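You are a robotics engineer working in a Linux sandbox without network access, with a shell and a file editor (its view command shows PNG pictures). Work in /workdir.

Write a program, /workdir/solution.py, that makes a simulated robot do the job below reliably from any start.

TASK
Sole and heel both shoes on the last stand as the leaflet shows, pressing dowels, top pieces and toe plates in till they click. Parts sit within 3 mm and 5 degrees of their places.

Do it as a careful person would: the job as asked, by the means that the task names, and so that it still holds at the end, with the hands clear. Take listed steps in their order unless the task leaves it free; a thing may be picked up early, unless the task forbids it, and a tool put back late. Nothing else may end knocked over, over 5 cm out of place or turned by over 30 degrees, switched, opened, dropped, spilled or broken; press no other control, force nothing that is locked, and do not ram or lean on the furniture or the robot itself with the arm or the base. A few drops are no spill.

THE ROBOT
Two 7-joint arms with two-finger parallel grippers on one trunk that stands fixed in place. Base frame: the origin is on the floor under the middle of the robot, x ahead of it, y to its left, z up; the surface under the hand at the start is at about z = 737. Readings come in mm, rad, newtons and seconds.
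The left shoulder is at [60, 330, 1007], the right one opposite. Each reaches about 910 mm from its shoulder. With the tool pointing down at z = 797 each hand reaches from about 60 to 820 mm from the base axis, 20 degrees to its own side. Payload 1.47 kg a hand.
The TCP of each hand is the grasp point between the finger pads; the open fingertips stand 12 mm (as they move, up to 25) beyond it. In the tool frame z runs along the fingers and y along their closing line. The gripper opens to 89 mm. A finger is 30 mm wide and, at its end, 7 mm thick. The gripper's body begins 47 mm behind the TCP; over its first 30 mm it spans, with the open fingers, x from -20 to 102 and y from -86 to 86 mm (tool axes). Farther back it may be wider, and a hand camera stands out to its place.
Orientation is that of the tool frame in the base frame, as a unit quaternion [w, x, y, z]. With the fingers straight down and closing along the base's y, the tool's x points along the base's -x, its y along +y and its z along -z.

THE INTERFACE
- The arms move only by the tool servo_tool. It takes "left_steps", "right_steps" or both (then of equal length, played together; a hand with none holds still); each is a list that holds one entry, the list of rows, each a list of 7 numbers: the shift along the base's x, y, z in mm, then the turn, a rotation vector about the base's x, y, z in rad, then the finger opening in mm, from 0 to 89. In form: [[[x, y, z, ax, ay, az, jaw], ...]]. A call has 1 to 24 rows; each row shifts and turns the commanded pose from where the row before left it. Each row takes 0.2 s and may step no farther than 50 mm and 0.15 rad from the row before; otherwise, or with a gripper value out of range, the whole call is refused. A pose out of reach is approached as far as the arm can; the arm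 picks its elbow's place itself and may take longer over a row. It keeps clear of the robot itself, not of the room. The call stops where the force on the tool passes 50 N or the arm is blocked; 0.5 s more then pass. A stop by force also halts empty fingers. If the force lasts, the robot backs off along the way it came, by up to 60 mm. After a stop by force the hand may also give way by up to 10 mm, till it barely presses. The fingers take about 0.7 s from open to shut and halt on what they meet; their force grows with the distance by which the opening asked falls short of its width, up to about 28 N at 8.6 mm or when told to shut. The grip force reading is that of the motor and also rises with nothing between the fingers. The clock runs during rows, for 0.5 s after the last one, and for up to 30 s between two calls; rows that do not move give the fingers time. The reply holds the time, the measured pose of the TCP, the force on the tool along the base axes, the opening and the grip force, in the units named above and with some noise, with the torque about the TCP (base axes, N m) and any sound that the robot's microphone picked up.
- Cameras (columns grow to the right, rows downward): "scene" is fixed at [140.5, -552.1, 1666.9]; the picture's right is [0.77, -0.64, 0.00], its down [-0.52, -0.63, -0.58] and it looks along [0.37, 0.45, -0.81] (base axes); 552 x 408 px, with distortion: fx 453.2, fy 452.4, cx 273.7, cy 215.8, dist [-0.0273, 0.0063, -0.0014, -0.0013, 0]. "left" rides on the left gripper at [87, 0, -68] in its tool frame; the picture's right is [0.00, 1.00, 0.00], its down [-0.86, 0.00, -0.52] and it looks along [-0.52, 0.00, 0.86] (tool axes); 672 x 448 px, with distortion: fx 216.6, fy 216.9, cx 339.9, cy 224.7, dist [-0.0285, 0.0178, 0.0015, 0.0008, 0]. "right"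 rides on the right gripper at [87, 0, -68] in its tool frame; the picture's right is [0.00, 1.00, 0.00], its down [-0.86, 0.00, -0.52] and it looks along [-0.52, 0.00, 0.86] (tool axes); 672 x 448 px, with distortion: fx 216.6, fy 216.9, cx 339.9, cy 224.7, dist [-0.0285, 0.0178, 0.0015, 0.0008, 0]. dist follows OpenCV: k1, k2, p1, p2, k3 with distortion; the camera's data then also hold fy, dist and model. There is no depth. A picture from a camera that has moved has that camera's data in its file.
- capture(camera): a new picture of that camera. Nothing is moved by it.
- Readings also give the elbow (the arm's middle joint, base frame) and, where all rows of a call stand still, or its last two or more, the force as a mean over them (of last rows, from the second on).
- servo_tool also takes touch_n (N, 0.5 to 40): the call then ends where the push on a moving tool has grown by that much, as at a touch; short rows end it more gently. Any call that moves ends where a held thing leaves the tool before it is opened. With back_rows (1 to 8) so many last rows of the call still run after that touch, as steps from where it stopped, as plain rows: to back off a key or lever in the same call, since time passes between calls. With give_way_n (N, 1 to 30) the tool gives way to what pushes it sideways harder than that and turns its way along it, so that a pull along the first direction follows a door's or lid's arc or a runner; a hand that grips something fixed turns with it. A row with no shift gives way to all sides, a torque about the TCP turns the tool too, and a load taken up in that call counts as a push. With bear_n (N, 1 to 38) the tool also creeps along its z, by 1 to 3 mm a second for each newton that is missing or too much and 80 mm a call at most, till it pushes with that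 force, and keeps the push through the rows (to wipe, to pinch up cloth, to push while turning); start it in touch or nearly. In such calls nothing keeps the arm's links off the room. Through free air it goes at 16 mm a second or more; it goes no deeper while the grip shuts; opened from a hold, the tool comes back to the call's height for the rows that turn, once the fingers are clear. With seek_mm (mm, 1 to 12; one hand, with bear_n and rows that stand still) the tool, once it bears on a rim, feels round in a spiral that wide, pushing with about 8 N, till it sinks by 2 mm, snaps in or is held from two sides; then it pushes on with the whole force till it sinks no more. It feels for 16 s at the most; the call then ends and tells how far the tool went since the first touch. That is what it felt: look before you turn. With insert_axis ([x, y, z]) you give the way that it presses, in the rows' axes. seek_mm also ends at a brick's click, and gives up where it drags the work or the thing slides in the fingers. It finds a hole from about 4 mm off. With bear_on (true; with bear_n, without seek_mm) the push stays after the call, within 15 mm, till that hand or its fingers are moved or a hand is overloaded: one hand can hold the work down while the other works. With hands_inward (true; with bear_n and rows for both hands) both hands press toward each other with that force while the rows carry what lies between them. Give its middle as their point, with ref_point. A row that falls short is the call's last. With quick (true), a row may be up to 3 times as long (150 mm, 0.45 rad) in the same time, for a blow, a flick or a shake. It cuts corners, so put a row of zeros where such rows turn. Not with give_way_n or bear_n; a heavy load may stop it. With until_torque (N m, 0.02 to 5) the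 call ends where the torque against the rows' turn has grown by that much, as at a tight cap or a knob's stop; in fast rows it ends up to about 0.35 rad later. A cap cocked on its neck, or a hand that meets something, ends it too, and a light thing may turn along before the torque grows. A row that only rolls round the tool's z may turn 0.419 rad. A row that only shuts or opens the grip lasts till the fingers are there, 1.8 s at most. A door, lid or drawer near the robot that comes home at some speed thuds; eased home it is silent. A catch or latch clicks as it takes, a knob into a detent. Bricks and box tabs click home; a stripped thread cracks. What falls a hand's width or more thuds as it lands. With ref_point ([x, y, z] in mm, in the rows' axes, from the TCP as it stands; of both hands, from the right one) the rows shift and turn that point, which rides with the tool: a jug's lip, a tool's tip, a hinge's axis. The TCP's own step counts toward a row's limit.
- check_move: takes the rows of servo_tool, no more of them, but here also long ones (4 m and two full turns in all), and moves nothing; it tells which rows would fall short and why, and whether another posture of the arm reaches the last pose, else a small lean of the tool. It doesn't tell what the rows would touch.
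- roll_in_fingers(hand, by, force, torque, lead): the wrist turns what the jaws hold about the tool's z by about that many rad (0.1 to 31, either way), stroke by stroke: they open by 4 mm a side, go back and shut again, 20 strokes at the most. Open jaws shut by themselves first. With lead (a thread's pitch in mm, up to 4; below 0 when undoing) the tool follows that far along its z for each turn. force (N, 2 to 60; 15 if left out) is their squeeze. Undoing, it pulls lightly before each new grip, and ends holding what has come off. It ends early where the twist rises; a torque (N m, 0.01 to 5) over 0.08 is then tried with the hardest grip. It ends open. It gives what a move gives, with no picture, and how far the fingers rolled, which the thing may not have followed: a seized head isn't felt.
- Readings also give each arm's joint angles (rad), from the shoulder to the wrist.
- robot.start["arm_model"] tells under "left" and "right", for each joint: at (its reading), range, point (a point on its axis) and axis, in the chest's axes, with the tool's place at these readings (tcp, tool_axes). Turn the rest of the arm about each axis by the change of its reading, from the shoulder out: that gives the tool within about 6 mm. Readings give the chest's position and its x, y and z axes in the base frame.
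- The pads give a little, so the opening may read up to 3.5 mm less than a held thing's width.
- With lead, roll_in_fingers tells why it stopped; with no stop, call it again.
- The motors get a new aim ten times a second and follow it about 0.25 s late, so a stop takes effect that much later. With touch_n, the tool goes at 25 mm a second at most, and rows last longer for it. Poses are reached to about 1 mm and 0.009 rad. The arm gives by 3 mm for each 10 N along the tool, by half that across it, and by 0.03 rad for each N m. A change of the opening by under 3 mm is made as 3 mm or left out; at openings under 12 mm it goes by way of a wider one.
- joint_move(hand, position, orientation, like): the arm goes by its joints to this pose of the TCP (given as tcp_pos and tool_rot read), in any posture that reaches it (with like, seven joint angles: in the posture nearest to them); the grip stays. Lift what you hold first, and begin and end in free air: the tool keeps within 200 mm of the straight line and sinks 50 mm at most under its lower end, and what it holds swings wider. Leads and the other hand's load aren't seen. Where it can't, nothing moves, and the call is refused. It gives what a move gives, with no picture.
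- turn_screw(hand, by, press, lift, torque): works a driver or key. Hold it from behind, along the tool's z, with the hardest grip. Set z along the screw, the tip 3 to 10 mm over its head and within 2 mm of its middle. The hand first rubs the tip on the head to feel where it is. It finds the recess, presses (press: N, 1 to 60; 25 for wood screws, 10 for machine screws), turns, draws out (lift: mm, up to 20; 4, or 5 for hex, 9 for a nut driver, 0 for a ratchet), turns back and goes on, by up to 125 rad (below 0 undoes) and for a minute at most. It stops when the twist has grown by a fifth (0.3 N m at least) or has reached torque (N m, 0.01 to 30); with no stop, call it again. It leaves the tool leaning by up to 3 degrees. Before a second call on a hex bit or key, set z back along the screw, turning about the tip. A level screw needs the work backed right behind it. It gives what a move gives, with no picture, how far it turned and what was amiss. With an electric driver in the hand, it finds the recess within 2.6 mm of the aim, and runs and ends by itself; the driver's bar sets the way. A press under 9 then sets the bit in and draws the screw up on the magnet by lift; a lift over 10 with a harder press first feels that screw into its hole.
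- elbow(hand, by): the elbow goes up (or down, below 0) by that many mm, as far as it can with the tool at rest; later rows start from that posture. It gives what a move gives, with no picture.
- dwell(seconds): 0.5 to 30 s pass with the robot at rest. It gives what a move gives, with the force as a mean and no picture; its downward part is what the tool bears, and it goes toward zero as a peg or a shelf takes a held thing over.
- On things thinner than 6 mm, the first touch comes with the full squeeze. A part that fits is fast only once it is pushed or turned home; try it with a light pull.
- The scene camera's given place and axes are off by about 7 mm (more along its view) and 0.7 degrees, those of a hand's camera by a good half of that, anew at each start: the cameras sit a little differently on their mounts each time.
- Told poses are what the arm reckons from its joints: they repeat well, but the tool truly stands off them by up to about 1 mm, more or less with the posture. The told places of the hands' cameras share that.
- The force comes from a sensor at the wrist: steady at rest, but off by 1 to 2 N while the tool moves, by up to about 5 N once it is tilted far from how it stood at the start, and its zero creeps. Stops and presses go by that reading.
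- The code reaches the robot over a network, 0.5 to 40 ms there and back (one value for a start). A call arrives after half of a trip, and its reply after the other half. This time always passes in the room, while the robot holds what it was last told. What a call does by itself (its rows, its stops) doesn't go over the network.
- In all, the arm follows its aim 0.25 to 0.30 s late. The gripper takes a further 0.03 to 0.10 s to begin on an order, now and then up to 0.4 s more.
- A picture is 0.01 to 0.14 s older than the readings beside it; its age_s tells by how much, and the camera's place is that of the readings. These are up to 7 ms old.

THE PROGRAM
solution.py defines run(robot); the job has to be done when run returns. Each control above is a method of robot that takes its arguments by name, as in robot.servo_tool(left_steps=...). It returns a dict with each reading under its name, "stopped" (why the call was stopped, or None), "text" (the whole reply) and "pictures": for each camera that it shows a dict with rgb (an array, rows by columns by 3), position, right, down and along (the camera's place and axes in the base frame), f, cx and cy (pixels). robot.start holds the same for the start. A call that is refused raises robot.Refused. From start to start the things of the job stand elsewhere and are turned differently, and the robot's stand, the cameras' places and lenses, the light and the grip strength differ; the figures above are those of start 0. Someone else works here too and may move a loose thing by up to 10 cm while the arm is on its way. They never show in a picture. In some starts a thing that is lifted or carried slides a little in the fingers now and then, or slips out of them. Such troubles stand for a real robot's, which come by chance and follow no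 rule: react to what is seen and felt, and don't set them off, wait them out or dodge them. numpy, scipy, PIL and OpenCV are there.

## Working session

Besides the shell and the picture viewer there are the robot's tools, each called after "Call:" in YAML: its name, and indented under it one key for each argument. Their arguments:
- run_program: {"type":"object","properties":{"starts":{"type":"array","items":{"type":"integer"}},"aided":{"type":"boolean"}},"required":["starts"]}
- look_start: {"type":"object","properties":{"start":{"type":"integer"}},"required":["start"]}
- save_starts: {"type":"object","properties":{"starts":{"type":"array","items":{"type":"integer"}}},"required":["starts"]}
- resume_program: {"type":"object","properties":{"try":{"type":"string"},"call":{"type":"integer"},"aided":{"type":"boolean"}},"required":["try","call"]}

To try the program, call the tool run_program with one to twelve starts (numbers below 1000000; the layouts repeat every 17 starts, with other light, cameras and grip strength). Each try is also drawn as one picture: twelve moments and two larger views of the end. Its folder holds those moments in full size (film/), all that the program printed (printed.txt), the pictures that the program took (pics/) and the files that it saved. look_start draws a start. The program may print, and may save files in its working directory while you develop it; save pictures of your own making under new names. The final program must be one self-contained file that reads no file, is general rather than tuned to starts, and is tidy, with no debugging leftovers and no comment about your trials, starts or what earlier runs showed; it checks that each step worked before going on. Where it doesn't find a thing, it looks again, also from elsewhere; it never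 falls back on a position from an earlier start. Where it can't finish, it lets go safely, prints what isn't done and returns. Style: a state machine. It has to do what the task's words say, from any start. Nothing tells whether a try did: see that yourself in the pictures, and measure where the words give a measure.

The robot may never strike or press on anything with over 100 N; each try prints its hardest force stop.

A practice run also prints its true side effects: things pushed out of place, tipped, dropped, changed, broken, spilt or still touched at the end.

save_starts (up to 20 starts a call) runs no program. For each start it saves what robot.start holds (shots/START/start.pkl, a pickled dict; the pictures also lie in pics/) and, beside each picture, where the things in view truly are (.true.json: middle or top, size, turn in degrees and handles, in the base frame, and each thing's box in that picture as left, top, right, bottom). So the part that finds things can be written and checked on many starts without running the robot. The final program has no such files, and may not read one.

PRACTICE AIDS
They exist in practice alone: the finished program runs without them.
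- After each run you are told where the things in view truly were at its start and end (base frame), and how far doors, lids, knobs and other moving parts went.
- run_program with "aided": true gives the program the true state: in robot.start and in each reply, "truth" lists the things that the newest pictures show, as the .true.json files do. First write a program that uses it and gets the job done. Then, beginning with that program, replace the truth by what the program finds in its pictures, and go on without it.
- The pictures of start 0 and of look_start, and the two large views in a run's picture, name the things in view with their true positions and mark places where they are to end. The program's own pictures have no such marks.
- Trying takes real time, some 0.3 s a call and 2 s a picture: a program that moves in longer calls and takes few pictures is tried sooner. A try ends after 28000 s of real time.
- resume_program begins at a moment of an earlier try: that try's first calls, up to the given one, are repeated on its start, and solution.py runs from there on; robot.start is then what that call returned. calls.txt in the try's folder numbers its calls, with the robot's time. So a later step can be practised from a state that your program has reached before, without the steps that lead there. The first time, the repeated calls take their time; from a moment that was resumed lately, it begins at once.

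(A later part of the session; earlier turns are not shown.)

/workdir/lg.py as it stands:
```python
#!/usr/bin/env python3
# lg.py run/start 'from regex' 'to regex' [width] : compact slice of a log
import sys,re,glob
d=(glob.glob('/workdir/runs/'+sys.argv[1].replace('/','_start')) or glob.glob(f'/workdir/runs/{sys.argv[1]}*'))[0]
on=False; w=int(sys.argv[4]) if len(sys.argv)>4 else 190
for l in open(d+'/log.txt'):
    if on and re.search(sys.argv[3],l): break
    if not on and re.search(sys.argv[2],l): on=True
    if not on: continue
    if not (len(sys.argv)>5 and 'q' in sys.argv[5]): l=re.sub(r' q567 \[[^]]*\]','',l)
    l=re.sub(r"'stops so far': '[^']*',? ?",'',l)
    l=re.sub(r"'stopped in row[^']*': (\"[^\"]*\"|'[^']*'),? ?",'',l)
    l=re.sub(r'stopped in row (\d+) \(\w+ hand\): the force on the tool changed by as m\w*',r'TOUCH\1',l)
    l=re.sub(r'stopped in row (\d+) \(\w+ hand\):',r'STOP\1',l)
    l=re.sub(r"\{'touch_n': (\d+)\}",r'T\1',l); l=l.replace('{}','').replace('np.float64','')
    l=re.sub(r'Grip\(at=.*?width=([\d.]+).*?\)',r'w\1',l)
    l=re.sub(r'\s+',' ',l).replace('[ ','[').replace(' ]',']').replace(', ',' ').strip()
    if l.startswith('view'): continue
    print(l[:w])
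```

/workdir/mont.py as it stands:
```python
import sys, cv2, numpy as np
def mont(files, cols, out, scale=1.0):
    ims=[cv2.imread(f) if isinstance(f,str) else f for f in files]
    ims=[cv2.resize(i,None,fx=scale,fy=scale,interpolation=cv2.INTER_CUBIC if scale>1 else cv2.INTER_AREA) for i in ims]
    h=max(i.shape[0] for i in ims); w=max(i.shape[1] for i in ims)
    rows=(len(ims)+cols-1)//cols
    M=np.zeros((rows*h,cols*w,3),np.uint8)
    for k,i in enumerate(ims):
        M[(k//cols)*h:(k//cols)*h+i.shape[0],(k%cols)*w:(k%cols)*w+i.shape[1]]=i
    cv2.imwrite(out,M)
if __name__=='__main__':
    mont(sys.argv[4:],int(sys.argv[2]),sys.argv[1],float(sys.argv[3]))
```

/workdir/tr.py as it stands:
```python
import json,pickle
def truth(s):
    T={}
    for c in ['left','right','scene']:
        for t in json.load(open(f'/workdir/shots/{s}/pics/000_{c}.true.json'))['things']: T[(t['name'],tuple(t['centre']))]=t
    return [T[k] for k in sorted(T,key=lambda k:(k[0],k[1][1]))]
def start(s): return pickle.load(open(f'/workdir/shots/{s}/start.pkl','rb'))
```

```bash
cd /workdir && cat src/b_shapes.py
```

```text
# ---------------------------------------------------------------- the things of the job
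# A shoe's axes: origin in its rear heel hole, x to the toe, z up.  Outlines are those of the
# right-hand shoe, as rows of (x, least y, greatest y); the left-hand shoe is its mirror image.

SOLE_OUTLINE = [
    (-20.6, -3, 3), (-20, -6.6, 6.6), (-19, -9.2, 9.4), (-17, -12.1, 12.2), (-14, -14.7, 14.8),
    (-10, -17, 17.1), (-5, -19.2, 19.3), (0, -20.8, 21), (10, -23.2, 23.5), (20, -24.6, 25.4),
    (30, -25.4, 26.8), (40, -25.4, 27.6), (50, -24.8, 28), (60, -24, 28.1), (70, -23.6, 28.6),
    (80, -24.4, 29.9), (90, -26.5, 31.9), (100, -29.8, 34.7), (110, -33.3, 37.1),
    (120, -36.3, 38.6), (130, -38.1, 39), (140, -38.9, 38.6), (150, -39.1, 37.5),
    (160, -38.8, 36.2), (170, -37.6, 33.9), (180, -35.7, 30.7), (190, -33.1, 26.8),
    (200, -29.9, 22.2), (210, -25.8, 16.5), (216, -22.5, 12.1), (220, -19.3, 8.3),
    (222, -16.7, 5.5), (223.5, -13.7, 1.7), (224.4, -8.5, -3)]
CORK_OUTLINE = [
    (130.9, -22.5, 22.8), (132, -24.2, 24.7), (133, -25.1, 25.5), (135, -25.7, 26.2),
    (140, -26.2, 26), (147, -26.4, 25.4), (154, -26.4, 24.4), (161, -26, 23.2), (168, -25.2, 21.4),
    (175, -23.9, 19.3), (182, -22, 16.5), (188, -20.3, 14.1), (191, -19, 12.5), (192, -18.1, 11.6),
    (193, -16, 9.5)]
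HEEL_OUTLINE = [(x, -y, y) for x, y in [
    (-18.1, 1.5), (-17.5, 5), (-16, 9), (-14, 12.1), (-11, 15.2), (-7, 17.8), (-2, 19.8), (4, 21.6),
    (12, 23.3), (20, 24.6), (28, 25.7), (36, 26.5), (43, 27), (45, 26.5), (46, 25)]]
PLATE_OUTLINE = [(x, -y, y) for x, y in [
    (-9.4, 20), (-7, 20), (-3, 19.7), (-1, 19.3), (1, 18.6), (3, 17.4), (5, 15.8), (7, 13.6),
    (8.6, 11.3), (10.1, 8.2), (11.1, 4.8), (11.5, 1.5)]]
DOWEL_HOLES = (0.0, 30.0)
TOE_HOLE = (209.0, -4.1)
WAIST = (51.0, 125.0)                     # the shoe rises between these two x
RISE = 15.0
SLOPE = np.degrees(np.arctan2(RISE, WAIST[1] - WAIST[0]))
SHOE_SPACING = 120.0
SHOE_HEIGHT = 124.5                       # heel seat over the bench
RAIL_HEIGHT = 18.0
MIRROR = {"right": 1, "left": -1}

# Colours are (warmth, greenness, brightness) against the bench's: see tone_of.  The rarity tells
# how sure it is that nothing round a thing has its colour; sheens are its colours in glare and shade.
Colour = namedtuple("Colour", "middle spread rarity sheens", defaults=[0.6, ()])
# A grip: the point between the pads, the closing line's yaw and the face's pitch there, the
# width, how far the fingertips reach below that point, and how unwelcome the grip is.
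Grip = namedtuple("Grip", "at yaw pitch width bite cost")


def rise(x):
    return np.interp(x, WAIST, (0.0, RISE))


def outline(rows, mirror=1, shift=0.0):
    """The smooth, counter-clockwise loop through rows of (x, least y, greatest y)."""
    rows = np.array(rows, float)
    x = np.interp(np.arange(0, len(rows) - 0.9, 1 / 3), np.arange(len(rows)), rows[:, 0])
    y = PchipInterpolator(rows[:, 0], rows[:, 1:])(x)
    loop = np.r_[np.c_[x, y[:, 0]], np.c_[x, y[:, 1]][::-1]]
    return (loop * [1, mirror] + [0, shift])[::mirror]


def rectangle(x0, x1, y0, y1):
    return np.array([[x0, y0], [x1, y0], [x1, y1], [x0, y1]], float)


def circle(x, y, radius, count=24):
    angle = np.linspace(0, 2 * np.pi, count, endpoint=False)
    return np.c_[x + radius * np.cos(angle), y + radius * np.sin(angle)]


def along_loop(loop, step, least, carried=None):
    """Evenly spaced points of a loop (or of values carried along it) and its outward normals."""
    sides = np.roll(loop, -1, 0) - loop
    lengths = norm(sides) + 1e-9
    ends = np.cumsum(lengths)
    count = int(max(least, ends[-1] / step))
    at = (np.arange(count) + 0.5) * ends[-1] / count
    i = np.searchsorted(ends, at)
    share = ((at - ends[i]) / lengths[i] + 1)[:, None]
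    values = loop if carried is None else carried
    points = values[i] + share * (np.roll(values, -1, 0)[i] - values[i])
    return points, unit(np.c_[sides[i, 1], -sides[i, 0]])


def grown(loop, by):
    points, normals = along_loop(loop, 1.0, 12)
    return points + by * normals


def sole_boxes(pose, mirror, depth):
    """Boxes round a sole, or round a shoe's welt, piece by piece from heel to toe."""
    loop, boxes = outline(SOLE_OUTLINE, mirror), []
    cuts = (-21, WAIST[0], 88, 105, WAIST[1], 180, 195, 205, 213, 219, 224)
    for a, b in zip(cuts, cuts[1:]):
        y = loop[(loop[:, 0] >= a) & (loop[:, 0] <= b), 1]
        slope = np.degrees(np.arctan2(rise(b) - rise(a), b - a))
        boxes.append(box(pose @ frame(a, 0, rise(a), pitch=-slope), (0, y.min(), 0), (b - a, y.max(), -depth)))
    return boxes


class Shape:
    """What is known of a thing's form and colour, in its own axes.

    twins are the turns that leave it as it is; rests are the pitches at which it can lie.
    """

    def __init__(self, name, cloud, thick, colour, grips, rests, twins):
        self.name, self.cloud, self.thick, self.colour, self.grips = name, cloud, thick, colour, grips
        self.rests, self.twins = rests, twins or [frame()]
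        self.low, self.high = cloud.min(0), cloud.max(0)
        self.middle = (self.low + self.high) / 2
        self.radius = norm(cloud - self.middle).max()
        self.overturn = frame(z=-thick, roll=180)

    def centre(self, pose):
        return apply(pose, self.middle)

    def boxes(self, pose):
        return [box(pose, self.low, self.high)]

    def wall(self, view, pose):
        """The way from the face that a view shows to the other."""
        return -self.thick * UP * np.sign(apply(inverse(pose), view.pose[:3, 3])[2])

    def lying(self, spot, yaw, pitch):
        """The pose in which the part touches a level spot."""
        attitude = frame(pitch=pitch)
        heights = apply(attitude, self.cloud)[:, 2]
        foot = self.cloud[heights < heights.min() + 0.1].mean(0)
        return spot @ frame(yaw=yaw) @ frame(*(foot - self.middle)[:2]) @ attitude @ frame(*-foot)

    def twin_near(self, pose, other):
        return max((pose @ twin for twin in self.twins), key=lambda p: np.sum(p[:3, :3] * other[:3, :3]))

    def apart(self, pose, other):
        """How far any point of the thing has to go, at most, from one pose to the other."""
        return norm(apply(self.twin_near(pose, other) - other, self.cloud)).max()


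class Sheet(Shape):
    """A sheet, known by the edges of its upper face; bent is the mirror of the shoe that it follows."""

    section = frame()

    def __init__(self, name, loops, holes, thick, colour, grips=(), rests=(0,), twins=None, bent=0, step=2.0):
        self.loops, self.holes, self.bent = loops, holes, bent
        samples = [along_loop(loop, step, 10) for loop in loops + [h[::-1] for h in holes]]
        flat, normal = (np.concatenate(s) for s in zip(*samples))
        self.rim = self.lifted(flat)
        self.ahead = self.lifted(flat + 0.2 * np.c_[-normal[:, 1], normal[:, 0]])
        self.inner = self.core = self.lifted(flat - 2.5 * normal)
        super().__init__(name, np.r_[self.rim, self.rim - thick * UP], thick, colour, grips, rests, twins)

    def lifted(self, xy):
        return np.c_[xy, abs(self.bent) * rise(xy[:, 0])]

    def boxes(self, pose):
        return sole_boxes(pose, self.bent, self.thick) if self.bent else super().boxes(pose)

    def walls(self):
        """Point sets whose hulls cover the edges that the thing shows, but for those of its pockets."""
        loops = self.loops + [hole for hole in self.holes if np.ptp(hole[:, 0]) < 20]
        edges = [self.lifted(along_loop(loop, 4, 10)[0]) for loop in loops]
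        return np.concatenate([np.stack([np.roll(edge, k, 0) - z * UP for k in (0, 1) for z in (0, self.thick)], 1)
                               for edge in edges])

    def skeleton(self):
        """A few points round the thing's widest section, from its middle, and their outward normals."""
        flat, normal = along_loop(self.loops[0], np.inf, 24)
        return self.lifted(flat) - self.thick / 2 * UP - self.middle, normal @ self.section[:3, :2].T

    def contour(self, view, pose):
        """The rim's points, their outward normals in the picture, and how wide the wall shows there."""
        wall = self.wall(view, pose)
        points = np.array([self.rim, self.ahead, self.inner, self.rim + wall]) - wall.clip(0)
        rim, ahead, inner, foot = view.project(apply(pose, points))
        normal = unit(ahead - rim)[:, ::-1] * [1, -1]
        normal *= np.sign(((rim - inner) * normal).sum(1))[:, None]
        return points[0], normal, np.clip(((foot - rim) * normal).sum(1), 0, 20)


class Solid(Shape):
    """A small convex body, known by its silhouette."""

    section = frame(pitch=90)

    def __init__(self, name, layers, colour, grips, rests, twins=None, peg=0.0):
        self.corners = np.concatenate([np.c_[loop, np.full(len(loop), z)] for loop, z in layers])
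        self.core = np.c_[self.corners[:, :2], self.corners[:, 2].clip(-4, 4)]    # never inside a hole
        self.inner = 0.5 * (self.corners + self.corners.mean(0))
        cloud = np.r_[[(self.corners[:, 2].min() - peg) * UP], self.corners]
        super().__init__(name, cloud, np.ptp(self.corners[:, 2]), colour, grips, rests, twins)
        self.middle = (self.corners.min(0) + self.corners.max(0)) / 2

    def walls(self):
        return self.corners[None]

    def skeleton(self):
        flat = along_loop(rectangle(self.low[2], self.high[2], self.low[1], self.high[1]), np.inf, 24)
        return flat @ self.section[:3, :2].T

    def contour(self, view, pose):
        seen = view.project(apply(pose, self.corners))
        hull = cv2.convexHull(seen.astype(np.float32), returnPoints=False)[:, 0]
        points, normal = along_loop(seen[hull], np.inf, 64, self.corners[hull])
        return points, normal, np.zeros(len(points))


def shoes_shape(places):
    """The bare undersides of the shoes at these places: pairs of mirror and y."""
    loops, holes = [], []
    for mirror, y in places:
        loops.append(grown(outline(SOLE_OUTLINE, mirror, y), -0.15))
        holes += [circle(x, y, 4.05) for x in DOWEL_HOLES]
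        holes += [circle(TOE_HOLE[0], y + mirror * TOE_HOLE[1], 2.8),
                  rectangle(53.1, 120.9, y - 8.25, y + 8.25),
                  grown(outline(CORK_OUTLINE, mirror, y), 0.65)]
    return Sheet("shoes", loops, holes, 4.0, Colour((0.78, -0.03, 0.1), (0.2, 0.12, 0.8)),
                 bent=places[0][0], step=2.0 * len(places))


def sole_shape(mirror):
    holes = HEEL_HOLES + [circle(TOE_HOLE[0], mirror * TOE_HOLE[1], 2.9)]
    grips = [Grip((68, mirror * 2.7, rise(68)), 90, -SLOPE, 54.5, 5.6, 0),
             Grip((36, mirror * 1.0, 0), 90, 0, 53.0, 5.6, 25), Grip((138, 0, RISE), 90, 0, 77.8, 5.6, 30),
             Grip((120, mirror * 0.4, RISE), 90, 0, 77.3, 5.6, 50), Grip((156, mirror * -0.5, RISE), 90, 0, 77.3, 5.6, 50)]
    return Sheet("sole", [grown(outline(SOLE_OUTLINE, mirror), 0.1)], holes, 5.0,
                 Colour((0.63, 0.08, 0.4), (0.15, 0.1, 0.7)), grips, (0, 180), bent=mirror, step=3.0)


def cork_shape(mirror):
    grips = [Grip((162, mirror * -3.0, 0), 0, 0, 62.2, 4.6, 0),
             Grip((147, mirror * -0.5, 0), 90, 0, 52.0, 4.6, 25)]
    return Sheet("cork filler", [outline(CORK_OUTLINE, mirror)], [], 4.0,
                 Colour((0.78, 0.07, 0.15), (0.16, 0.1, 0.7)), grips, (0, 180))


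HEEL_HOLES = [circle(x, 0, 4.2) for x in DOWEL_HOLES]
HEEL_GRIPS = [Grip((14, 0, 0), 0, 0, 64.0, 6.0, 0), Grip((36, 0, 0), 90, 0, 53.5, 6.0, 35)]
STAND = shoes_shape([(mirror, -mirror * SHOE_SPACING / 2) for mirror in MIRROR.values()])
SHOES = {side: shoes_shape([(mirror, 0.0)]) for side, mirror in MIRROR.items()}
SOLES = {side: sole_shape(mirror) for side, mirror in MIRROR.items()}
CORKS = {side: cork_shape(mirror) for side, mirror in MIRROR.items()}
SHANK = Sheet("shank", [rectangle(-33.0, 33.0, -7.0, 7.0)], [], 3.5,
              Colour((-0.04, -0.07, 0.2), (0.14, 0.09, 1.2)),
              [Grip((0, 0, 0), 90, 0, 14.5, 3.8, 0), Grip((16, 0, 0), 90, 0, 14.5, 3.8, 30)],
              twins=[frame(), frame(yaw=180)])
DARK_LIFT = Sheet("dark lift", [outline(HEEL_OUTLINE)], HEEL_HOLES, 6.0,
                  Colour((0.55, -0.2, -0.4), (0.24, 0.11, 0.7)), HEEL_GRIPS)
PALE_LIFT = Sheet("pale lift", [outline(HEEL_OUTLINE)], HEEL_HOLES, 6.0,
                  Colour((0.36, 0.09, 0.6), (0.15, 0.1, 0.7)), HEEL_GRIPS)
TOP_PIECE = Sheet("top piece", [outline(HEEL_OUTLINE)], [], 9.0,
                  Colour((-0.03, -0.08, -0.55), (0.13, 0.08, 0.7)), HEEL_GRIPS, (0, 180))
DOWEL = Solid("dowel", [(circle(0, 0, r), z) for r, z in ((2.6, 20), (4, 18.5), (4, -18.5), (2.6, -20))],
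              Colour((0.52, 0.06, 0.1), (0.22, 0.13, 0.9)),
              [Grip((0, 0, 20), 90, 0, 8.0, 16.0, 0), Grip((4, 0, 12), 90, 90, 8.0, 8.3, 20)],
              (0, 90, 180, 270),
              [frame(yaw=yaw, roll=roll) for yaw in range(0, 360, 30) for roll in (0, 180)])
BRASS = Colour((1.2, 0.62, 0.1), (0.6, 0.36, 1.5), 1.0,
               [Colour((0.5, 0.38, 0.8), (0.25, 0.14, 0.6)), Colour((0.12, 0.05, 1.1), (0.2, 0.2, 0.45)),
                Colour((1.35, 0.8, -1.4), (0.6, 0.42, 0.8))])
TOE_PLATE = Solid("toe plate", [(outline(PLATE_OUTLINE), z) for z in (0, -4)], BRASS,
                  [Grip((-5, 0, 0), 90, 0, 40.0, 6.0, 5), Grip((1, 0, 0), 0, 0, 20.9, 6.0, 0)],
                  (0, 49, -53, 90, -90, 180), peg=12.0)
# Grips with the corners of the pads, for a part of which only one end can be reached.
END_GRIPS = {SHANK: [Grip((x, 0, 0), 90, 0, 14.5, 3.8, x) for x in (28, 39)],
             DOWEL: [Grip((4, 0, z), 90, 90, 8.0, 8.3, z) for z in (0, 21, 28)]}
# The stand is bolted down in a corner.  From its foot: the bench, two walls, the end of the bench
# where the polish is kept, and the stand's plate with its bolts and flanges.
BOLTS = grid((-10, 109), (-95, 95))
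ROOM_BLOCKS = [((-200, -1000, 0), (800, 1000, -200)),
               ((-600, 642, -200), (800, 1000, 1000)), ((494, -1000, -200), (800, 1000, 1000)),
               ((-70, -596, 0), (280, -1000, 32)), ((-90, -660, 0), (50, -1000, 130)),
               ((-22, -109, 0), (120, 109, 10)), ((26, -85, 0), (54, 85, 16)), ((15, -75, 0), (65, 75, 16)),
               *(((x - 6, y - 6, 0), (x + 6, y + 6, 15)) for x, y in BOLTS)]
# A shoe's upper and its post: x from, x to, half the width, depth under the heel seat.
SHOE_BLOCKS = [(-22, 140, 26, 52), (-16, 100, 18, 80), (140, 190, 24, 34), (26, 58, 16, 120)]
# The right-hand mat, its rests and its holders: x from, x to, y from, y to, height over the bench.
MAT_BLOCKS = [(-155, 155, -155, 155, 8), (-105, -65, 96, 120, 18), (30, 90, 93, 123, 33),
              (-132, 132, -5, 21, 18), (-132, 28, -93, -67, 18), (-91, -83, -152, -132, 18),
              (-47, -39, -152, -132, 18), (17, 83, -150, -130, 23), (88, 106, -89, -71, 22)]
FOOT = Sheet("foot", [rectangle(-22, 120, -109, 109)], [circle(x, y, 6) for x, y in BOLTS], 10.0, None, step=10.0)
MAT = Sheet("mat", [rectangle(-155, 155, -155, 155)], [], 8.0,
            Colour((-0.3, 0.01, -0.2), (0.13, 0.08, 0.9)), step=10.0)
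LEAFLET = Sheet("leaflet", [rectangle(0, 315, -210, 210)], [], 0.0,
                Colour((0.03, -0.09, 0.85), (0.15, 0.1, 0.4)), step=10.0)
LEAFLET_LEAN = -60.0


def mat_places(side):
    """The shapes that a mat is made for, each with its pose there."""
    places = [(SHANK, -65.7, -142.5, 21.5), (CORKS[side], -159.7, -79, 22), (DOWEL, 27.5, -140, 30),
              (DOWEL, 72.5, -140, 30), (SOLES[side], -102.3, 108, 23), (DARK_LIFT, -115.3, 8, 24),
              (DARK_LIFT, -15.2, 8, 24), (PALE_LIFT, 85, 8, 24), (TOP_PIECE, -115.3, -80, 27)]
    return [(shape, frame(x, MIRROR[side] * y, z)) for shape, x, y, z in places]
```

```bash
cd /workdir && ./lg.py 043/37 'plan \[3\]' 'find \[4\]' 170
```

```text
== plan [3] cork filler right call 118 real 310
#119 t221 l 23 [-185.8 344.7 103.1] j44 -> [371.1 440.9 1026.5] F [0.2 0.1 -0.6] o 44.1 g 0.1 E-11/52/368
#120 t222 l elbow {'hand': 'left' 'by': 13.362880326835466} -> [370.5 440.4 1026.7] F [-0.1 0.2 -0.6] o 44.1 g 0.0 E-11/52/368
#121 t222 l elbow {'hand': 'left' 'by': 14.044364810268007} -> [370.5 440.4 1026.7] F [-0.1 0.0 -0.5] o 44.1 g 0.0 E-11/52/368
#122 t223 l elbow {'hand': 'left' 'by': 14.044364810268007} -> [370.5 440.4 1026.7] F [0.1 0.1 -0.6] o 44.1 g 0.0 E-11/52/368
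== approach [3] cork filler right call 122 real 315
plan right cost 61 w62.2 (False 180 0 0) pick [555.66 -342.45 785.17] yaw 98.1 tilt 180.0 put [571.29 -29.77 904.87] yaw 96.8 tilt 180.0
#123 t227 r 17 [247.26 59.65 -186.74] j75 -> [617.3 -380.0 839.6] F [0.0 -0.2 -0.2] o 74.7 g 0.0 E8/28/491
fit cork filler v[27] q0.97 s1.00 [394.14 -361.8 768.96] yaw 7.9 tilt 0.2 d [-0.63 -0.17 -0.72] [0.08 0.21 -0.26]
#125 t229 r 7 [-62.15 37.32 -36.55] j75 -> [555.1 -342.6 803.5] F [-0.1 -0.4 0.0] o 74.7 g 0.1 E5/23/422
fit cork filler v[27 28] q0.97 s1.00 [394.91 -361.65 769.04] yaw 8.1 tilt 0.2 d [0.71 0.69 1.13] [-0.15 -0.4 0.2]
fit cork filler v[27 28] q0.97 s1.00 [394.91 -361.45 769.5] yaw 8.0 tilt 0.0 d [0.03 -0.01 0.01] [-0. -0.02 -0.07]
== grasp [3] cork filler right call 126 real 321
#127 t231 r 6 [0.63 0.7 -17.72] j75 T5 -> [555.7 -341.5 785.2] F [-0.2 -0.3 0.0] o 74.7 g 0.1 E6/24/420
#128 t232 r 3 [0.03 -0.26 0.24] j75 T5 -> [555.5 -341.8 785.6] F [-0.1 -0.4 -0.1] o 74.7 g 0.2 E6/24/419
#129 t234 r 5 [0. 0. 0.] j50 -> [555.4 -341.9 786.2] F [0.1 -0.8 1.4] o 62.1 g 28.3 E6/24/419
#130 t236 r 5 [-0.35 0.03 30.6] j50 -> [555.1 -341.6 816.3] F [0.0 -0.2 -0.4] o 62.1 g 27.8 E5/20/422
== carry [3] cork filler right call 130 real 343
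#131 t242 r 24 [14.97 311.11 105.7] j50 -> [569.3 -31.6 921.5] F [0.0 -0.5 -0.3] o 62.1 g 27.9 E2/7/538
== align [3] cork filler right call 131 real 351
fit cork filler v[29] q0.85 s0.65 [408.31 -49.22 905.16] yaw 7.3 tilt 0.3 d [-0.03 0.23 -0.26] [0.1 0.03 0.01]
fit cork filler v[29] q0.87 s0.65 [408.33 -49.36 904.74] yaw 7.3 tilt 0.4 d [0. -0.02 0.31] [0.25 0.05 -0.03]
fit cork filler v[29] q0.87 s0.65 [408.33 -49.4 904.69] yaw 7.3 tilt 0.4 d [0.01 -0.04 2.28] [0.24 0.04 -0.02]
fit cork filler v[29] q0.87 s0.65 [408.34 -49.42 904.63] yaw 7.3 tilt 0.4 d [0.01 -0.05 4.25] [0.23 0.03 -0.02]
fit cork filler v[29] q0.89 s0.65 [408.29 -48.56 905.32] yaw 7.0 tilt 0.5 d [0.08 -0.16 -0.82] [0.28 0.31 -0.37]
fit cork filler v[29] q0.88 s0.65 [408.32 -50. 904.1] yaw 7.2 tilt 0.1 d [0.02 -0.92 1.36] [-0.21 0.1 -0.11]
fit cork filler v[29] q0.86 s0.64 [408.3 -50.74 905.64] yaw 6.9 tilt 4.0 d [-0.57 2.68 1.02] [3.76 0.91 -0.4]
fit cork filler v[29] q0.88 s0.65 [408.32 -49.19 904.72] yaw 7.0 tilt 0.2 d [0.7 -5.58 0.68] [-0.06 0.23 -0.3]
fit shoes v[29] q0.85 s0.70 [408.98 -46.77 871.74] yaw 6.8 tilt 0.1 d [0.05 0.07 0.63] [-0.05 0.08 0.13]
== insert [3] cork filler right call 132 real 352
#133 t243 r 4 [0.55 0.7 -12.39] j50 T6 -> [569.6 -31.4 909.9] F [-0.3 -0.4 -0.3] o 61.5 g 28.1 E2/8/537
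#134 t244 r 3 [0.33 0.56 -0.36] j50 T6 -> [570.6 -30.4 908.6] F [-0.1 -0.3 -0.2] o 61.5 g 27.2 E2/7/538
#135 t246 r 3 [-0.27 -0.04 0.42] j50 T6 -> [570.3 -30.2 909.4] F [0.0 -0.4 0.0] o 61.5 g 27.6 E2/7/537
#136 t247 r 8 [0. 0. -7.5] j50 T4 -> [570.4 -30.3 908.0] F [0.1 -0.5 0.5] o 61.5 g 27.9 E2/7/537 TOUCH7
>>> short cork filler 5.2
== release [3] cork filler right call 136 real 360
#137 t250 r 7 [0. 0. 0.] j75 -> [570.2 -30.4 907.8] F [0.0 -0.3 -0.2] o 75.3 g 0.2 E2/7/537
#138 t251 r 4 [0. 0. 20.6] j75 -> [569.9 -30.6 928.4] F [-0.1 -0.3 -0.2] o 75.3 g 0.1 E2/7/542
== inspect [3] cork filler right call 138 real 362
fit cork filler v[30] q0.61 s1.00 [409.06 -47.99 886.18] yaw 8.1 tilt 0.3 d [-0.39 2.28 -0.02] [0.35 -0.15 1.25]
fit shoes v[30] q0.95 s0.74 [408.89 -46.8 871.56] yaw 6.9 tilt 0.0 d [-0.06 0.17 0.57] [-0.03 0.02 0.2]
>>> seen 0.61 [-0.27 2.1 -0.02] [0.33 -0.09 1.18]
== press [3] cork filler right call 139 real 363
#140 t253 r 5 [0.18 0.36 -4.3] j44 -> [570.5 -29.5 924.1] F [-0.1 -0.3 0.1] o 44.1 g 0.1 E2/6/542
#141 t256 r 11 [-0.33 -0.59 -20.] j44 T4 -> [571.2 -30.5 913.2] F [-0.9 -0.7 1.5] o 44.1 g 0.1 E2/7/538 TOUCH10
>>> before 3.1
#142 t260 r 19 [0.2 -1.97 0.] j44 {'bear_n': 3} -> [571.2 -34.3 912.5] F [-0.3 -2.4 3.1] o 44.1 g 0.1 E2/7/537
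>>> rubbed 2.4
#143 t261 r 3 [0.65 0.38 16.1] j44 -> [570.7 -32.3 927.6] F [-0.2 -0.2 -0.2] o 44.1 g 0.0 E2/6/543
#144 t262 r 4 [-0.62 2.06 4.5] j75 -> [570.7 -30.3 932.5] F [-0.1 -0.2 -0.1] o 75.3 g 0.2 E2/5/544
== inspect [3] cork filler right call 144 real 372
fit cork filler v[31] q0.72 s1.00 [406.34 -45.23 884.25] yaw 6.8 tilt 0.3 d [-2.51 1.27 -1.84] [0.28 -0.13 -0.11]
fit shoes v[31] q0.92 s0.82 [408.74 -46.46 871.84] yaw 6.9 tilt 0.1 d [-0.2 0.42 0.73] [0.01 0.09 0.16]
>>> seen 0.72 [-2.39 1.08 -1.93] [0.23 -0.21 -0.06]
== press [3] cork filler right call 145 real 373
#146 t264 r 5 [-0.09 0.17 -7.92] j44 -> [570.9 -30.3 924.9] F [0.0 -0.2 0.0] o 44.1 g 0.0 E2/5/542
#147 t266 r 11 [-0.73 0.19 -20.57] j44 T4 -> [570.5 -29.9 913.0] F [-0.6 -0.4 1.1] o 44.1 g 0.1 E2/5/536 TOUCH9
>>> before 2.8
#148 t271 r 19 [2.5 -0.95 0.] j44 {'bear_n': 7} -> [573.6 -30.5 911.8] F [0.3 -0.5 6.7] o 44.4 g 1.3 E2/5/540
>>> rubbed 1.6
#149 t272 r 2 [1.51 0.88 18.9] j44 -> [573.5 -29.9 926.2] F [-0.3 -0.2 0.0] o 43.5 g 0.1 E2/5/546
#150 t274 r 4 [-3.51 -0.17 5.99] j75 -> [570.2 -30.2 931.8] F [0.0 -0.3 -0.2] o 74.7 g 0.0 E1/4/545
== inspect [3] cork filler right call 150 real 381
fit cork filler v[32] q0.55 s1.00 [407.79 -46.04 887.92] yaw 7.6 tilt 0.4 d [-1.24 2.56 1.11] [0.33 0.03 0.76]
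fit shoes v[32] q0.94 s0.74 [408.83 -46.73 871.7] yaw 6.9 tilt 0.1 d [-0.11 0.16 0.62] [-0.05 0.07 0.16]
>>> seen 0.55 [-1.33 2.8 1.19] [0.4 0.06 0.75]
== press [3] cork filler right call 151 real 383
#152 t275 r 5 [0.08 -0.22 -8.08] j44 -> [570.3 -30.5 923.9] F [-0.1 0.0 0.2] o 43.5 g 0.0 E1/4/541
#153 t278 r 10 [-0.18 0.17 -19.83] j44 T4 -> [571.2 -30.5 913.2] F [-0.9 -0.6 1.5] o 43.5 g 0.0 E1/4/538 TOUCH9
>>> before 3.1
#154 t283 r 19 [1.23 -2.65 0.] j44 {'bear_n': 11} -> [573.5 -31.5 911.2] F [-1.2 -1.4 11.7] o 45.9 g 3.5 E1/4/539
>>> rubbed 1.1
#155 t284 r 2 [2.38 1.38 21.7] j44 -> [574.5 -31.6 924.4] F [-0.1 -0.2 0.2] o 44.1 g 0.0 E1/4/546 STOP2 the held thing left the tool; the comma
== next_step [3] cork filler right call 155 real 391
```

```bash
cd /workdir && cat cp.py; cat cs.py; python3 off.py 2 1.4 043/37:29 30 31 32
```

```text
# cp.py cols half scale run:n@x,y,z ... crops round a base-frame point
from off import *
cols,half,sc=int(sys.argv[1]),int(sys.argv[2]),float(sys.argv[3]); ims=[]
for a in sys.argv[4:]:
    if '@' in a: a,p=a.split('@'); p=np.array(eval(p),float)
    if ':' in a: run,a=a.split(':')
    v=view(run,a); c=v.project(p); im=cv2.getRectSubPix(image(v),(2*half,2*half),tuple(map(float,c))); im=cv2.resize(im,None,fx=sc,fy=sc,interpolation=cv2.INTER_CUBIC)
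    cv2.putText(im,f'{run}:{a}',(3,14),0,0.45,(0,255,255),1); ims.append(im)
mont(ims,cols,'/workdir/v/a.png')
# cs.py cols half scale run:n@x,y,z ... crops round a stand-frame point
from off import *
cols,half,sc=int(sys.argv[1]),int(sys.argv[2]),float(sys.argv[3]); ims=[]
for a in sys.argv[4:]:
    if ':' in a:
        run,a=a.split(':'); S=snap(run,max(pickle.load(open(rd(run)+'/snaps.pkl','rb')))).bench.stand
    if '@' in a: a,p=a.split('@'); p=apply(S,eval(p))
    v=view(run,a); c=v.project(p); im=cv2.getRectSubPix(image(v),(2*half,2*half),tuple(map(float,c))); im=cv2.resize(im,None,fx=sc,fy=sc,interpolation=cv2.INTER_CUBIC)
    im=(255*(im/255.)**0.75).astype(np.uint8); cv2.putText(im,f'{run}:{a}',(3,14),0,0.45,(0,255,255),1); ims.append(im)
mont(ims,cols,'/workdir/v/a.png')
```

View /workdir/v/a.png

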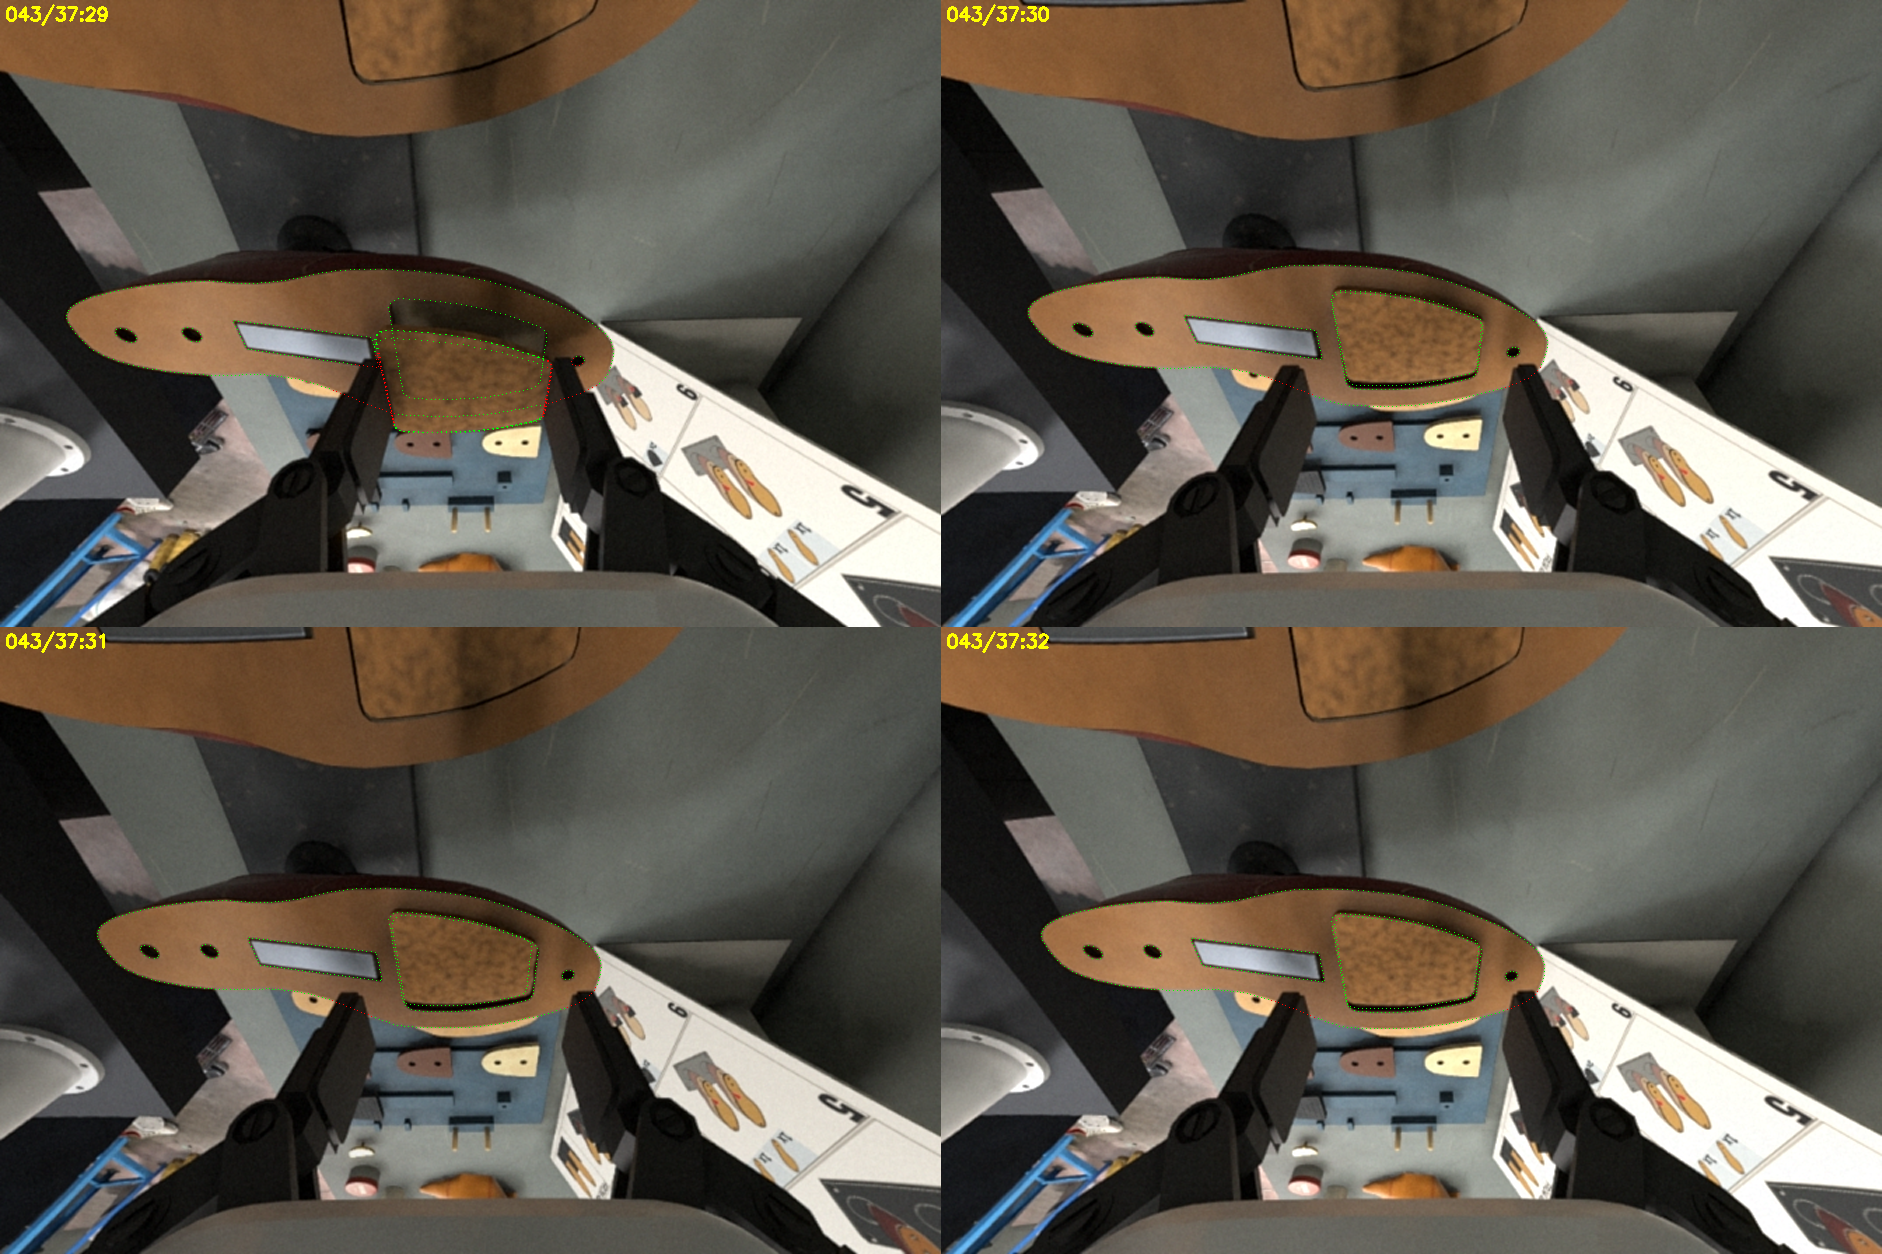

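```bash
cd /workdir && sed -n 1,260p src/c_vision.py
```

```text
# ---------------------------------------------------------------- seeing

Sighting = namedtuple("Sighting", "pose quality seen")
COMPASS = circle(0, 0, 1, 16)
CHANCE = np.random.default_rng(0)


def tone_of(rgb):
    log = np.log(np.maximum(rgb, 0) + 6.0)
    red, green, blue = log[..., 0], log[..., 1], log[..., 2]
    return np.stack([red - blue, 2 * green - red - blue, (red + green + blue) / 3], -1)


def bench_tone(rgb):
    """The tone of the grey-green bench and walls, which fill most of a wide view."""
    tone = tone_of(cv2.blur(rgb, (3, 3))[:380:3, ::3].astype(np.float32)).reshape(-1, 3)
    level = np.median(tone[:, 2])
    grey = (abs(tone[:, 0]) < 0.3) & (tone[:, 1] > 0) & (abs(tone[:, 2] - level) < 0.6)
    return np.median(tone[grey] if grey.any() else tone, 0)


def likeness(tone, colour):
    off = (tone - np.float32(colour.middle)) / np.float32(colour.spread)
    like = 1 / (1 + (off * off).sum(-1) ** 2)
    return np.max([like] + [likeness(tone, sheen) for sheen in colour.sheens], 0)


def sample(image, uv, method=cv2.INTER_LINEAR):
    uv = np.clip(uv, -50, 2000).astype(np.float32)
    if uv.ndim == 2:
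        return cv2.remap(image, uv[None], None, method)[0]
    return cv2.remap(image, uv, None, method)


def tip_reach(opening):
    """How far the fingertips stand beyond the TCP; the fingers swing on 55 mm links."""
    return np.sqrt(55.0 ** 2 - (opening / 2 - 8.94) ** 2) - 29.7


def finger_blocks(opening):
    """Point sets, in the tool's axes, whose hulls cover the gripper in its own camera."""
    half, tip = opening / 2, tip_reach(opening)
    blocks = [grid((-38, 38), (-55, 55), (-78, -90))]
    for side in (-1, 1):
        pad = np.r_[grid((-15, 15), (half, half + 7.5), (tip,)),
                    grid((-15, 15), (half, half + 11), (tip - 18, tip - 40))]
        links = np.r_[grid((-17, 17), (half + 2, half + 16), (tip - 39,)),
                      grid((-17, 17), (half + 40,), (tip - 58,)),
                      grid((-17, 17), (10, 60), (-80,))]
        blocks += [pad * [1, side, 1], links * [1, side, 1]]
    return blocks


class View:
    """A picture from a hand camera; fix is the camera's true pose in its told one."""

    def __init__(self, picture, fix, grey, tool, opening, obstacles=None):
        self.rgb = np.ascontiguousarray(picture["rgb"], np.float32)
        self.tone = tone_of(cv2.GaussianBlur(self.rgb, (0, 0), 0.7)) - grey
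        axes = np.column_stack([picture[k] for k in ("right", "down", "along")])
        self.told = pose_of(Rotation.from_matrix(axes).as_matrix(), picture["position"])
        self.pose = self.told @ fix
        self.focal = np.array([picture["f"], picture.get("fy", picture["f"])])
        self.middle = np.array([picture["cx"], picture["cy"]])
        self.lens = np.array(picture.get("dist", np.zeros(5)), float)
        self.tool, self.obstacles = tool, obstacles
        self.clear = np.ones(self.rgb.shape[:2], np.float32)
        self.hide([apply(tool, block) for block in finger_blocks(opening)])

    def project(self, points):
        local = (points - self.pose[:3, 3]) @ self.pose[:3, :3]
        depth = np.maximum(local[..., 2], 1.0)
        x, y = local[..., 0] / depth, local[..., 1] / depth
        r = np.minimum(x * x + y * y, 5.0)
        k1, k2, p1, p2, k3 = self.lens
        gain = 1 + r * (k1 + r * (k2 + r * k3)) + 2 * np.clip(p1 * y + p2 * x, -0.02, 0.02)
        return np.stack([x * gain + p2 * r, y * gain + p1 * r], -1) * self.focal + self.middle

    def rays(self, uv):
        plain = (uv - self.middle) / self.focal
        plain = cv2.undistortPoints(plain.reshape(-1, 1, 2), np.eye(3), self.lens).reshape(plain.shape)
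        return unit(plain @ self.pose[:3, :2].T + self.pose[:3, 2])

    def shows(self, points):
        """Which of the points are in the picture and hidden by nothing."""
        shown = sample(self.clear, self.project(points)) > 0.9
        return shown & (self.obstacles.free_share(self.pose[:3, 3], points) == 1) if self.obstacles else shown

    def scale(self, point):
        """Pixels to the mm at a point."""
        return self.focal[0] / max((point - self.pose[:3, 3]) @ self.pose[:3, 2], 40.0)

    def hide(self, blocks):
        """Mark as unseen whatever lies behind the hulls of these point sets."""
        for points in blocks:
            points = points[(points - self.pose[:3, 3]) @ self.pose[:3, 2] > 8]
            if len(points) > 2:
                hull = cv2.convexHull(self.project(points).round().astype(np.int32))
                cv2.fillConvexPoly(self.clear, hull, 0)
                cv2.polylines(self.clear, [hull], True, 0, 2)


def find_edges(view, shape, pose, reach):
    """Look along the contour's normals, reach pixels each way, for the edge of the shape.

    Gives the contour's points, where they were found, their normals, their weights (nought where
    no edge shows) and which of them are in sight.  Where a wall shows, the edge may be its foot.
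    """
    points, normal, wall = shape.contour(view, pose)
    at = view.project(apply(pose, points))
    steps = np.arange(-reach - 2, reach + wall.max() + 2.01, 0.5)
    lines = at[:, None] + steps[:, None] * normal[:, None]
    aside = normal[:, None, ::-1] * [0.8, -0.8]
    rgb = sum(sample(view.rgb, lines + k * aside, cv2.INTER_CUBIC) for k in (-1, 0, 1)) / 3
    inner = view.project(apply(pose, shape.inner))
    tones = sample(view.tone, inner)
    own = (likeness(tones, shape.colour) > 0.3) & (sample(view.clear, inner) > 0.9)
    colour = shape.colour
    if isinstance(shape, Sheet) and own.sum() > 8:
        colour = Colour(np.median(tones[own], 0), np.array(colour.spread) * [1, 1, 0.8])
    like = likeness(sample(view.tone, lines), colour)
    slope = norm(rgb[:, 4:] - rgb[:, :-4])
    before, peak, after = slope[:, 1:-3], slope[:, 2:-2], slope[:, 3:-1]
    score = like[:, :-8] * (1 - shape.colour.rarity * like[:, 8:]) * peak / (peak + 20)
    score *= (peak >= before) & (peak >= after) & (peak > 7)
    steps = steps[4:-4]
    off = np.minimum(abs(steps), abs(steps - wall[:, None])) / reach
    score *= off <= 1
    best = np.arange(len(at)), np.argmax(score * np.exp(-0.7 * off ** 2), 1)
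    bend = np.maximum(2 * peak[best] - before[best] - after[best], 1e-3)
    offset = steps[best[1]] + np.clip(0.25 * (after[best] - before[best]) / bend, -0.3, 0.3)
    found = at + offset[:, None] * normal
    in_sight = view.shows(apply(pose, points)) & (sample(view.clear, at + 2 * normal) > 0.9)
    weight = np.clip((score[best] - 0.04) / 0.12, 0, 1) * (sample(view.clear, found) > 0.9)
    weight *= in_sight * np.where(wall > 0.5, 0.4, 1.0)
    down_wall = np.where(wall < 2, 0.5 * (wall > 0), offset > wall / 2)
    return points + np.outer(down_wall, shape.wall(view, pose)), found, normal, weight, in_sight


def edge_slopes(view, points, normal):
    """How fast points move along their normals in the picture as they move in space."""
    at = view.project(points)
    moved = view.project(points + 0.1 * np.eye(3)[:, None])
    return at, 10 * ((moved - at) * normal).sum(2).T


def fit(shape, views, guess, slack, reach=3.0, axes=np.eye(3)):
    """Fit a shape's pose to the edges in the views, starting up to reach mm off.

    slack tells how far the pose may be from the guess: three shifts and three turns, along the
    columns of axes.  The last view is taken as exact; the others may each be a little off.
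    """
    size = 7 + 3 * (len(views) - 1)
    stiffness = 1 / np.r_[slack, 0.25, [0.4] * (size - 7)] ** 2
    state, pose, start = np.zeros(size), guess, shape.centre(guess)
    for share in (1.0, 0.7, 0.45, 0.25, 0.0, 0.0):
        rows, misses, weights, widths, sights = [], [], [], [], []
        for i, view in enumerate(reversed(views)):
            own = slice(4 + 3 * i, 7 + 3 * i)
            placed = shifted(pose, state[own]) if i else pose
            pixels = np.clip(np.round(share * reach * view.scale(start)), 2, 24)
            points, found, normal, weight, in_sight = find_edges(view, shape, placed, pixels)
            points = apply(placed, points)
            at, slopes = edge_slopes(view, points, normal)
            row = np.zeros((len(points), size))
            row[:, :3] = slopes @ axes
            row[:, 3:6] = np.radians(np.cross(points - shape.centre(placed), slopes)) @ axes
            row[:, 6] = 1
            if i:
                row[:, own] = slopes
            rows.append(row)
            misses.append(((found - at) * normal).sum(1) - state[6])
            weights.append(weight)
            widths.append(np.full(len(points), 0.3 * pixels))
            sights.append(in_sight)
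        rows, misses, weights, widths, sights = map(
            np.concatenate, (rows, misses, weights, widths, sights))
        step = np.zeros(size)
        for _ in range(4):
            trust = weights / (1 + ((misses - rows @ step) / widths) ** 2) / np.maximum(widths, 0.8) ** 2
            step = np.linalg.solve(rows.T @ (rows * trust[:, None]) + np.diag(stiffness),
                                   rows.T @ (trust * misses) - stiffness * state)
        state += step
        pose = shifted(turned(pose, axes @ step[3:6], shape.centre(pose)), axes @ step[:3])
    hits = np.minimum(weights / 0.3, 1) / (1 + ((misses - rows @ step) / 0.9) ** 4)
    return Sighting(pose, hits.sum() / (sights.sum() + 3), sights.mean())


def surest(sightings):
    """The first of the sightings that is about as good as the best, if there are any."""
    sightings = list(sightings)
    return next((s for s in sightings if all(s.quality > other.quality - 0.015 for other in sightings)), None)


def fit_held(shape, view, tool, held, squash):
    """A part's pose in the tool's axes: as it was gripped, or else sunk in the fingers, or else slid anyhow."""
    pose = tool @ np.diag([1, squash, 1, 1]) @ held
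    axes, level = tool[:3, :3], frame(yaw=yaw_of(tool @ frame(yaw=90)))[:3, :3]
    firm = fit(shape, [view], pose, [0.15, 0.05, 0.15, 0.2, 0.2, 0.6], 1.5, axes)
    sunk = surest(fit(shape, [view], shifted(pose, -depth * UP), [0.1, 0.15, 1.5, 1, 0.2, 0.6], 3, level)
                  for depth in (1, 3, 5))
    slid = surest(fit(shape, [view], shifted(pose, axes @ shift), [4, 0.3, 1.5, 1, 6, 3], 7, axes)
                  for shift in ((0, 0, 0), (0, 0, 3), (-5, 0, 2), (5, 0, 2)))
    best = max(sunk.quality, slid.quality)
    seen = firm if firm.quality > best - 0.12 else sunk if sunk.quality > best - 0.07 else slid
    return seen._replace(pose=inverse(tool) @ seen.pose @ inverse(pose) @ tool @ held)


def pin_shows(view, face):
    """Whether a toe plate's grey pin stands on the face that has this pose; None where one can't tell."""
    pin, brass = (sample(view.tone, view.project(apply(face, points)))[:, 0]
                  for points in (grid((-1.5, 0, 1.5), (-1.5, 0, 1.5), (2,)), grid((-4, 0, 4), (-10, 10), (0,))))
    return pin.min() < 0.65 * np.median(brass) if np.median(brass) > 0.7 else None


def holes_show(view, face):
    """Whether a top piece's two dark holes lie in the face that has this pose."""
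    middles = np.concatenate([grid(x + np.arange(-3, 4), np.arange(-3, 4), (0,)) for x in DOWEL_HOLES])
    rings = (middles[:, None] + radius * COMPASS @ np.eye(2, 3) for radius in (2, 7))
    inside, outside = (sample(view.tone, view.project(apply(face, ring)))[..., 2] for ring in rings)
    return (np.percentile(outside, 25, 1) - inside.mean(1)).reshape(2, -1).max(1).min() > 0.18


def way_up(shape, views, pose):
    """The pose, or the same turned over, by the marks that a part has on its underside."""
    face = pose if apply(inverse(pose), views[-1].pose[:3, 3])[2] > 0 else pose @ shape.overturn
    facing = [view for view in views if angle_between(apply(inverse(face), view.pose[:3, 3]), UP) < 60]
    if shape is TOP_PIECE and facing:
        return face @ shape.overturn if any(holes_show(view, face) for view in facing) else face
    pins = [pin_shows(view, face) for view in facing if shape is TOE_PLATE]
    return face if False in pins else face @ shape.overturn if True in pins else pose


def fit_resting(shape, views, guess, reach):
    """Fit a loose part; it is taken to rest on something level unless the views say otherwise."""
    seen = fit(shape, views, guess, [6, 6, 6, 6, 6, 8], reach)
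    tilt, hinge = tilt_of(seen.pose), unit(np.cross(UP, seen.pose[:3, 2]))
    rest = abs(min(shape.rests, key=lambda pitch: tilt_of(seen.pose @ frame(pitch=-pitch))))
    doubt = 0.02 if isinstance(shape, Sheet) else 0.2 if abs(rest - tilt) < 14 else 0.1
    if abs(rest - tilt) < 30:
        resting = fit(shape, views, turned(seen.pose, (rest - tilt) * hinge, shape.centre(seen.pose)),
                      [6, 6, 6, 0.15, 8 if rest % 180 else 0.15, 8], 2,
                      np.column_stack([hinge, np.cross(UP, hinge), UP]))
        if resting.quality > seen.quality - doubt:
            seen = resting
    return seen._replace(pose=way_up(shape, views, seen.pose))


def leaflet_guess(views, level):
    """The pose in which the leaflet, leaning back on the bench, best covers what is white."""
    spots = grid(np.arange(300, 1200, 20), np.arange(-700, 701, 20), (level + 5,))
    rim, normal = along_loop(LEAFLET.loops[0], 45, 0)
    fields = [cv2.blur((likeness(view.tone, LEAFLET.colour) - 0.3) * view.clear, (7, 7)) for view in views]
    choices = []
    for yaw in range(-70, 71, 5):
        pose, score = frame(yaw=yaw, pitch=LEAFLET_LEAN), 0
        for (view, field), way in itertools.product(zip(views, fields), (-1, 1)):
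            points = apply(pose, np.c_[rim + way * 18 * normal, np.zeros(len(rim))])
            score = score - way * sample(field, view.project(spots[:, None] + points)).sum(1)
        choices.append((score.max(), shifted(pose, spots[score.argmax()])))
```

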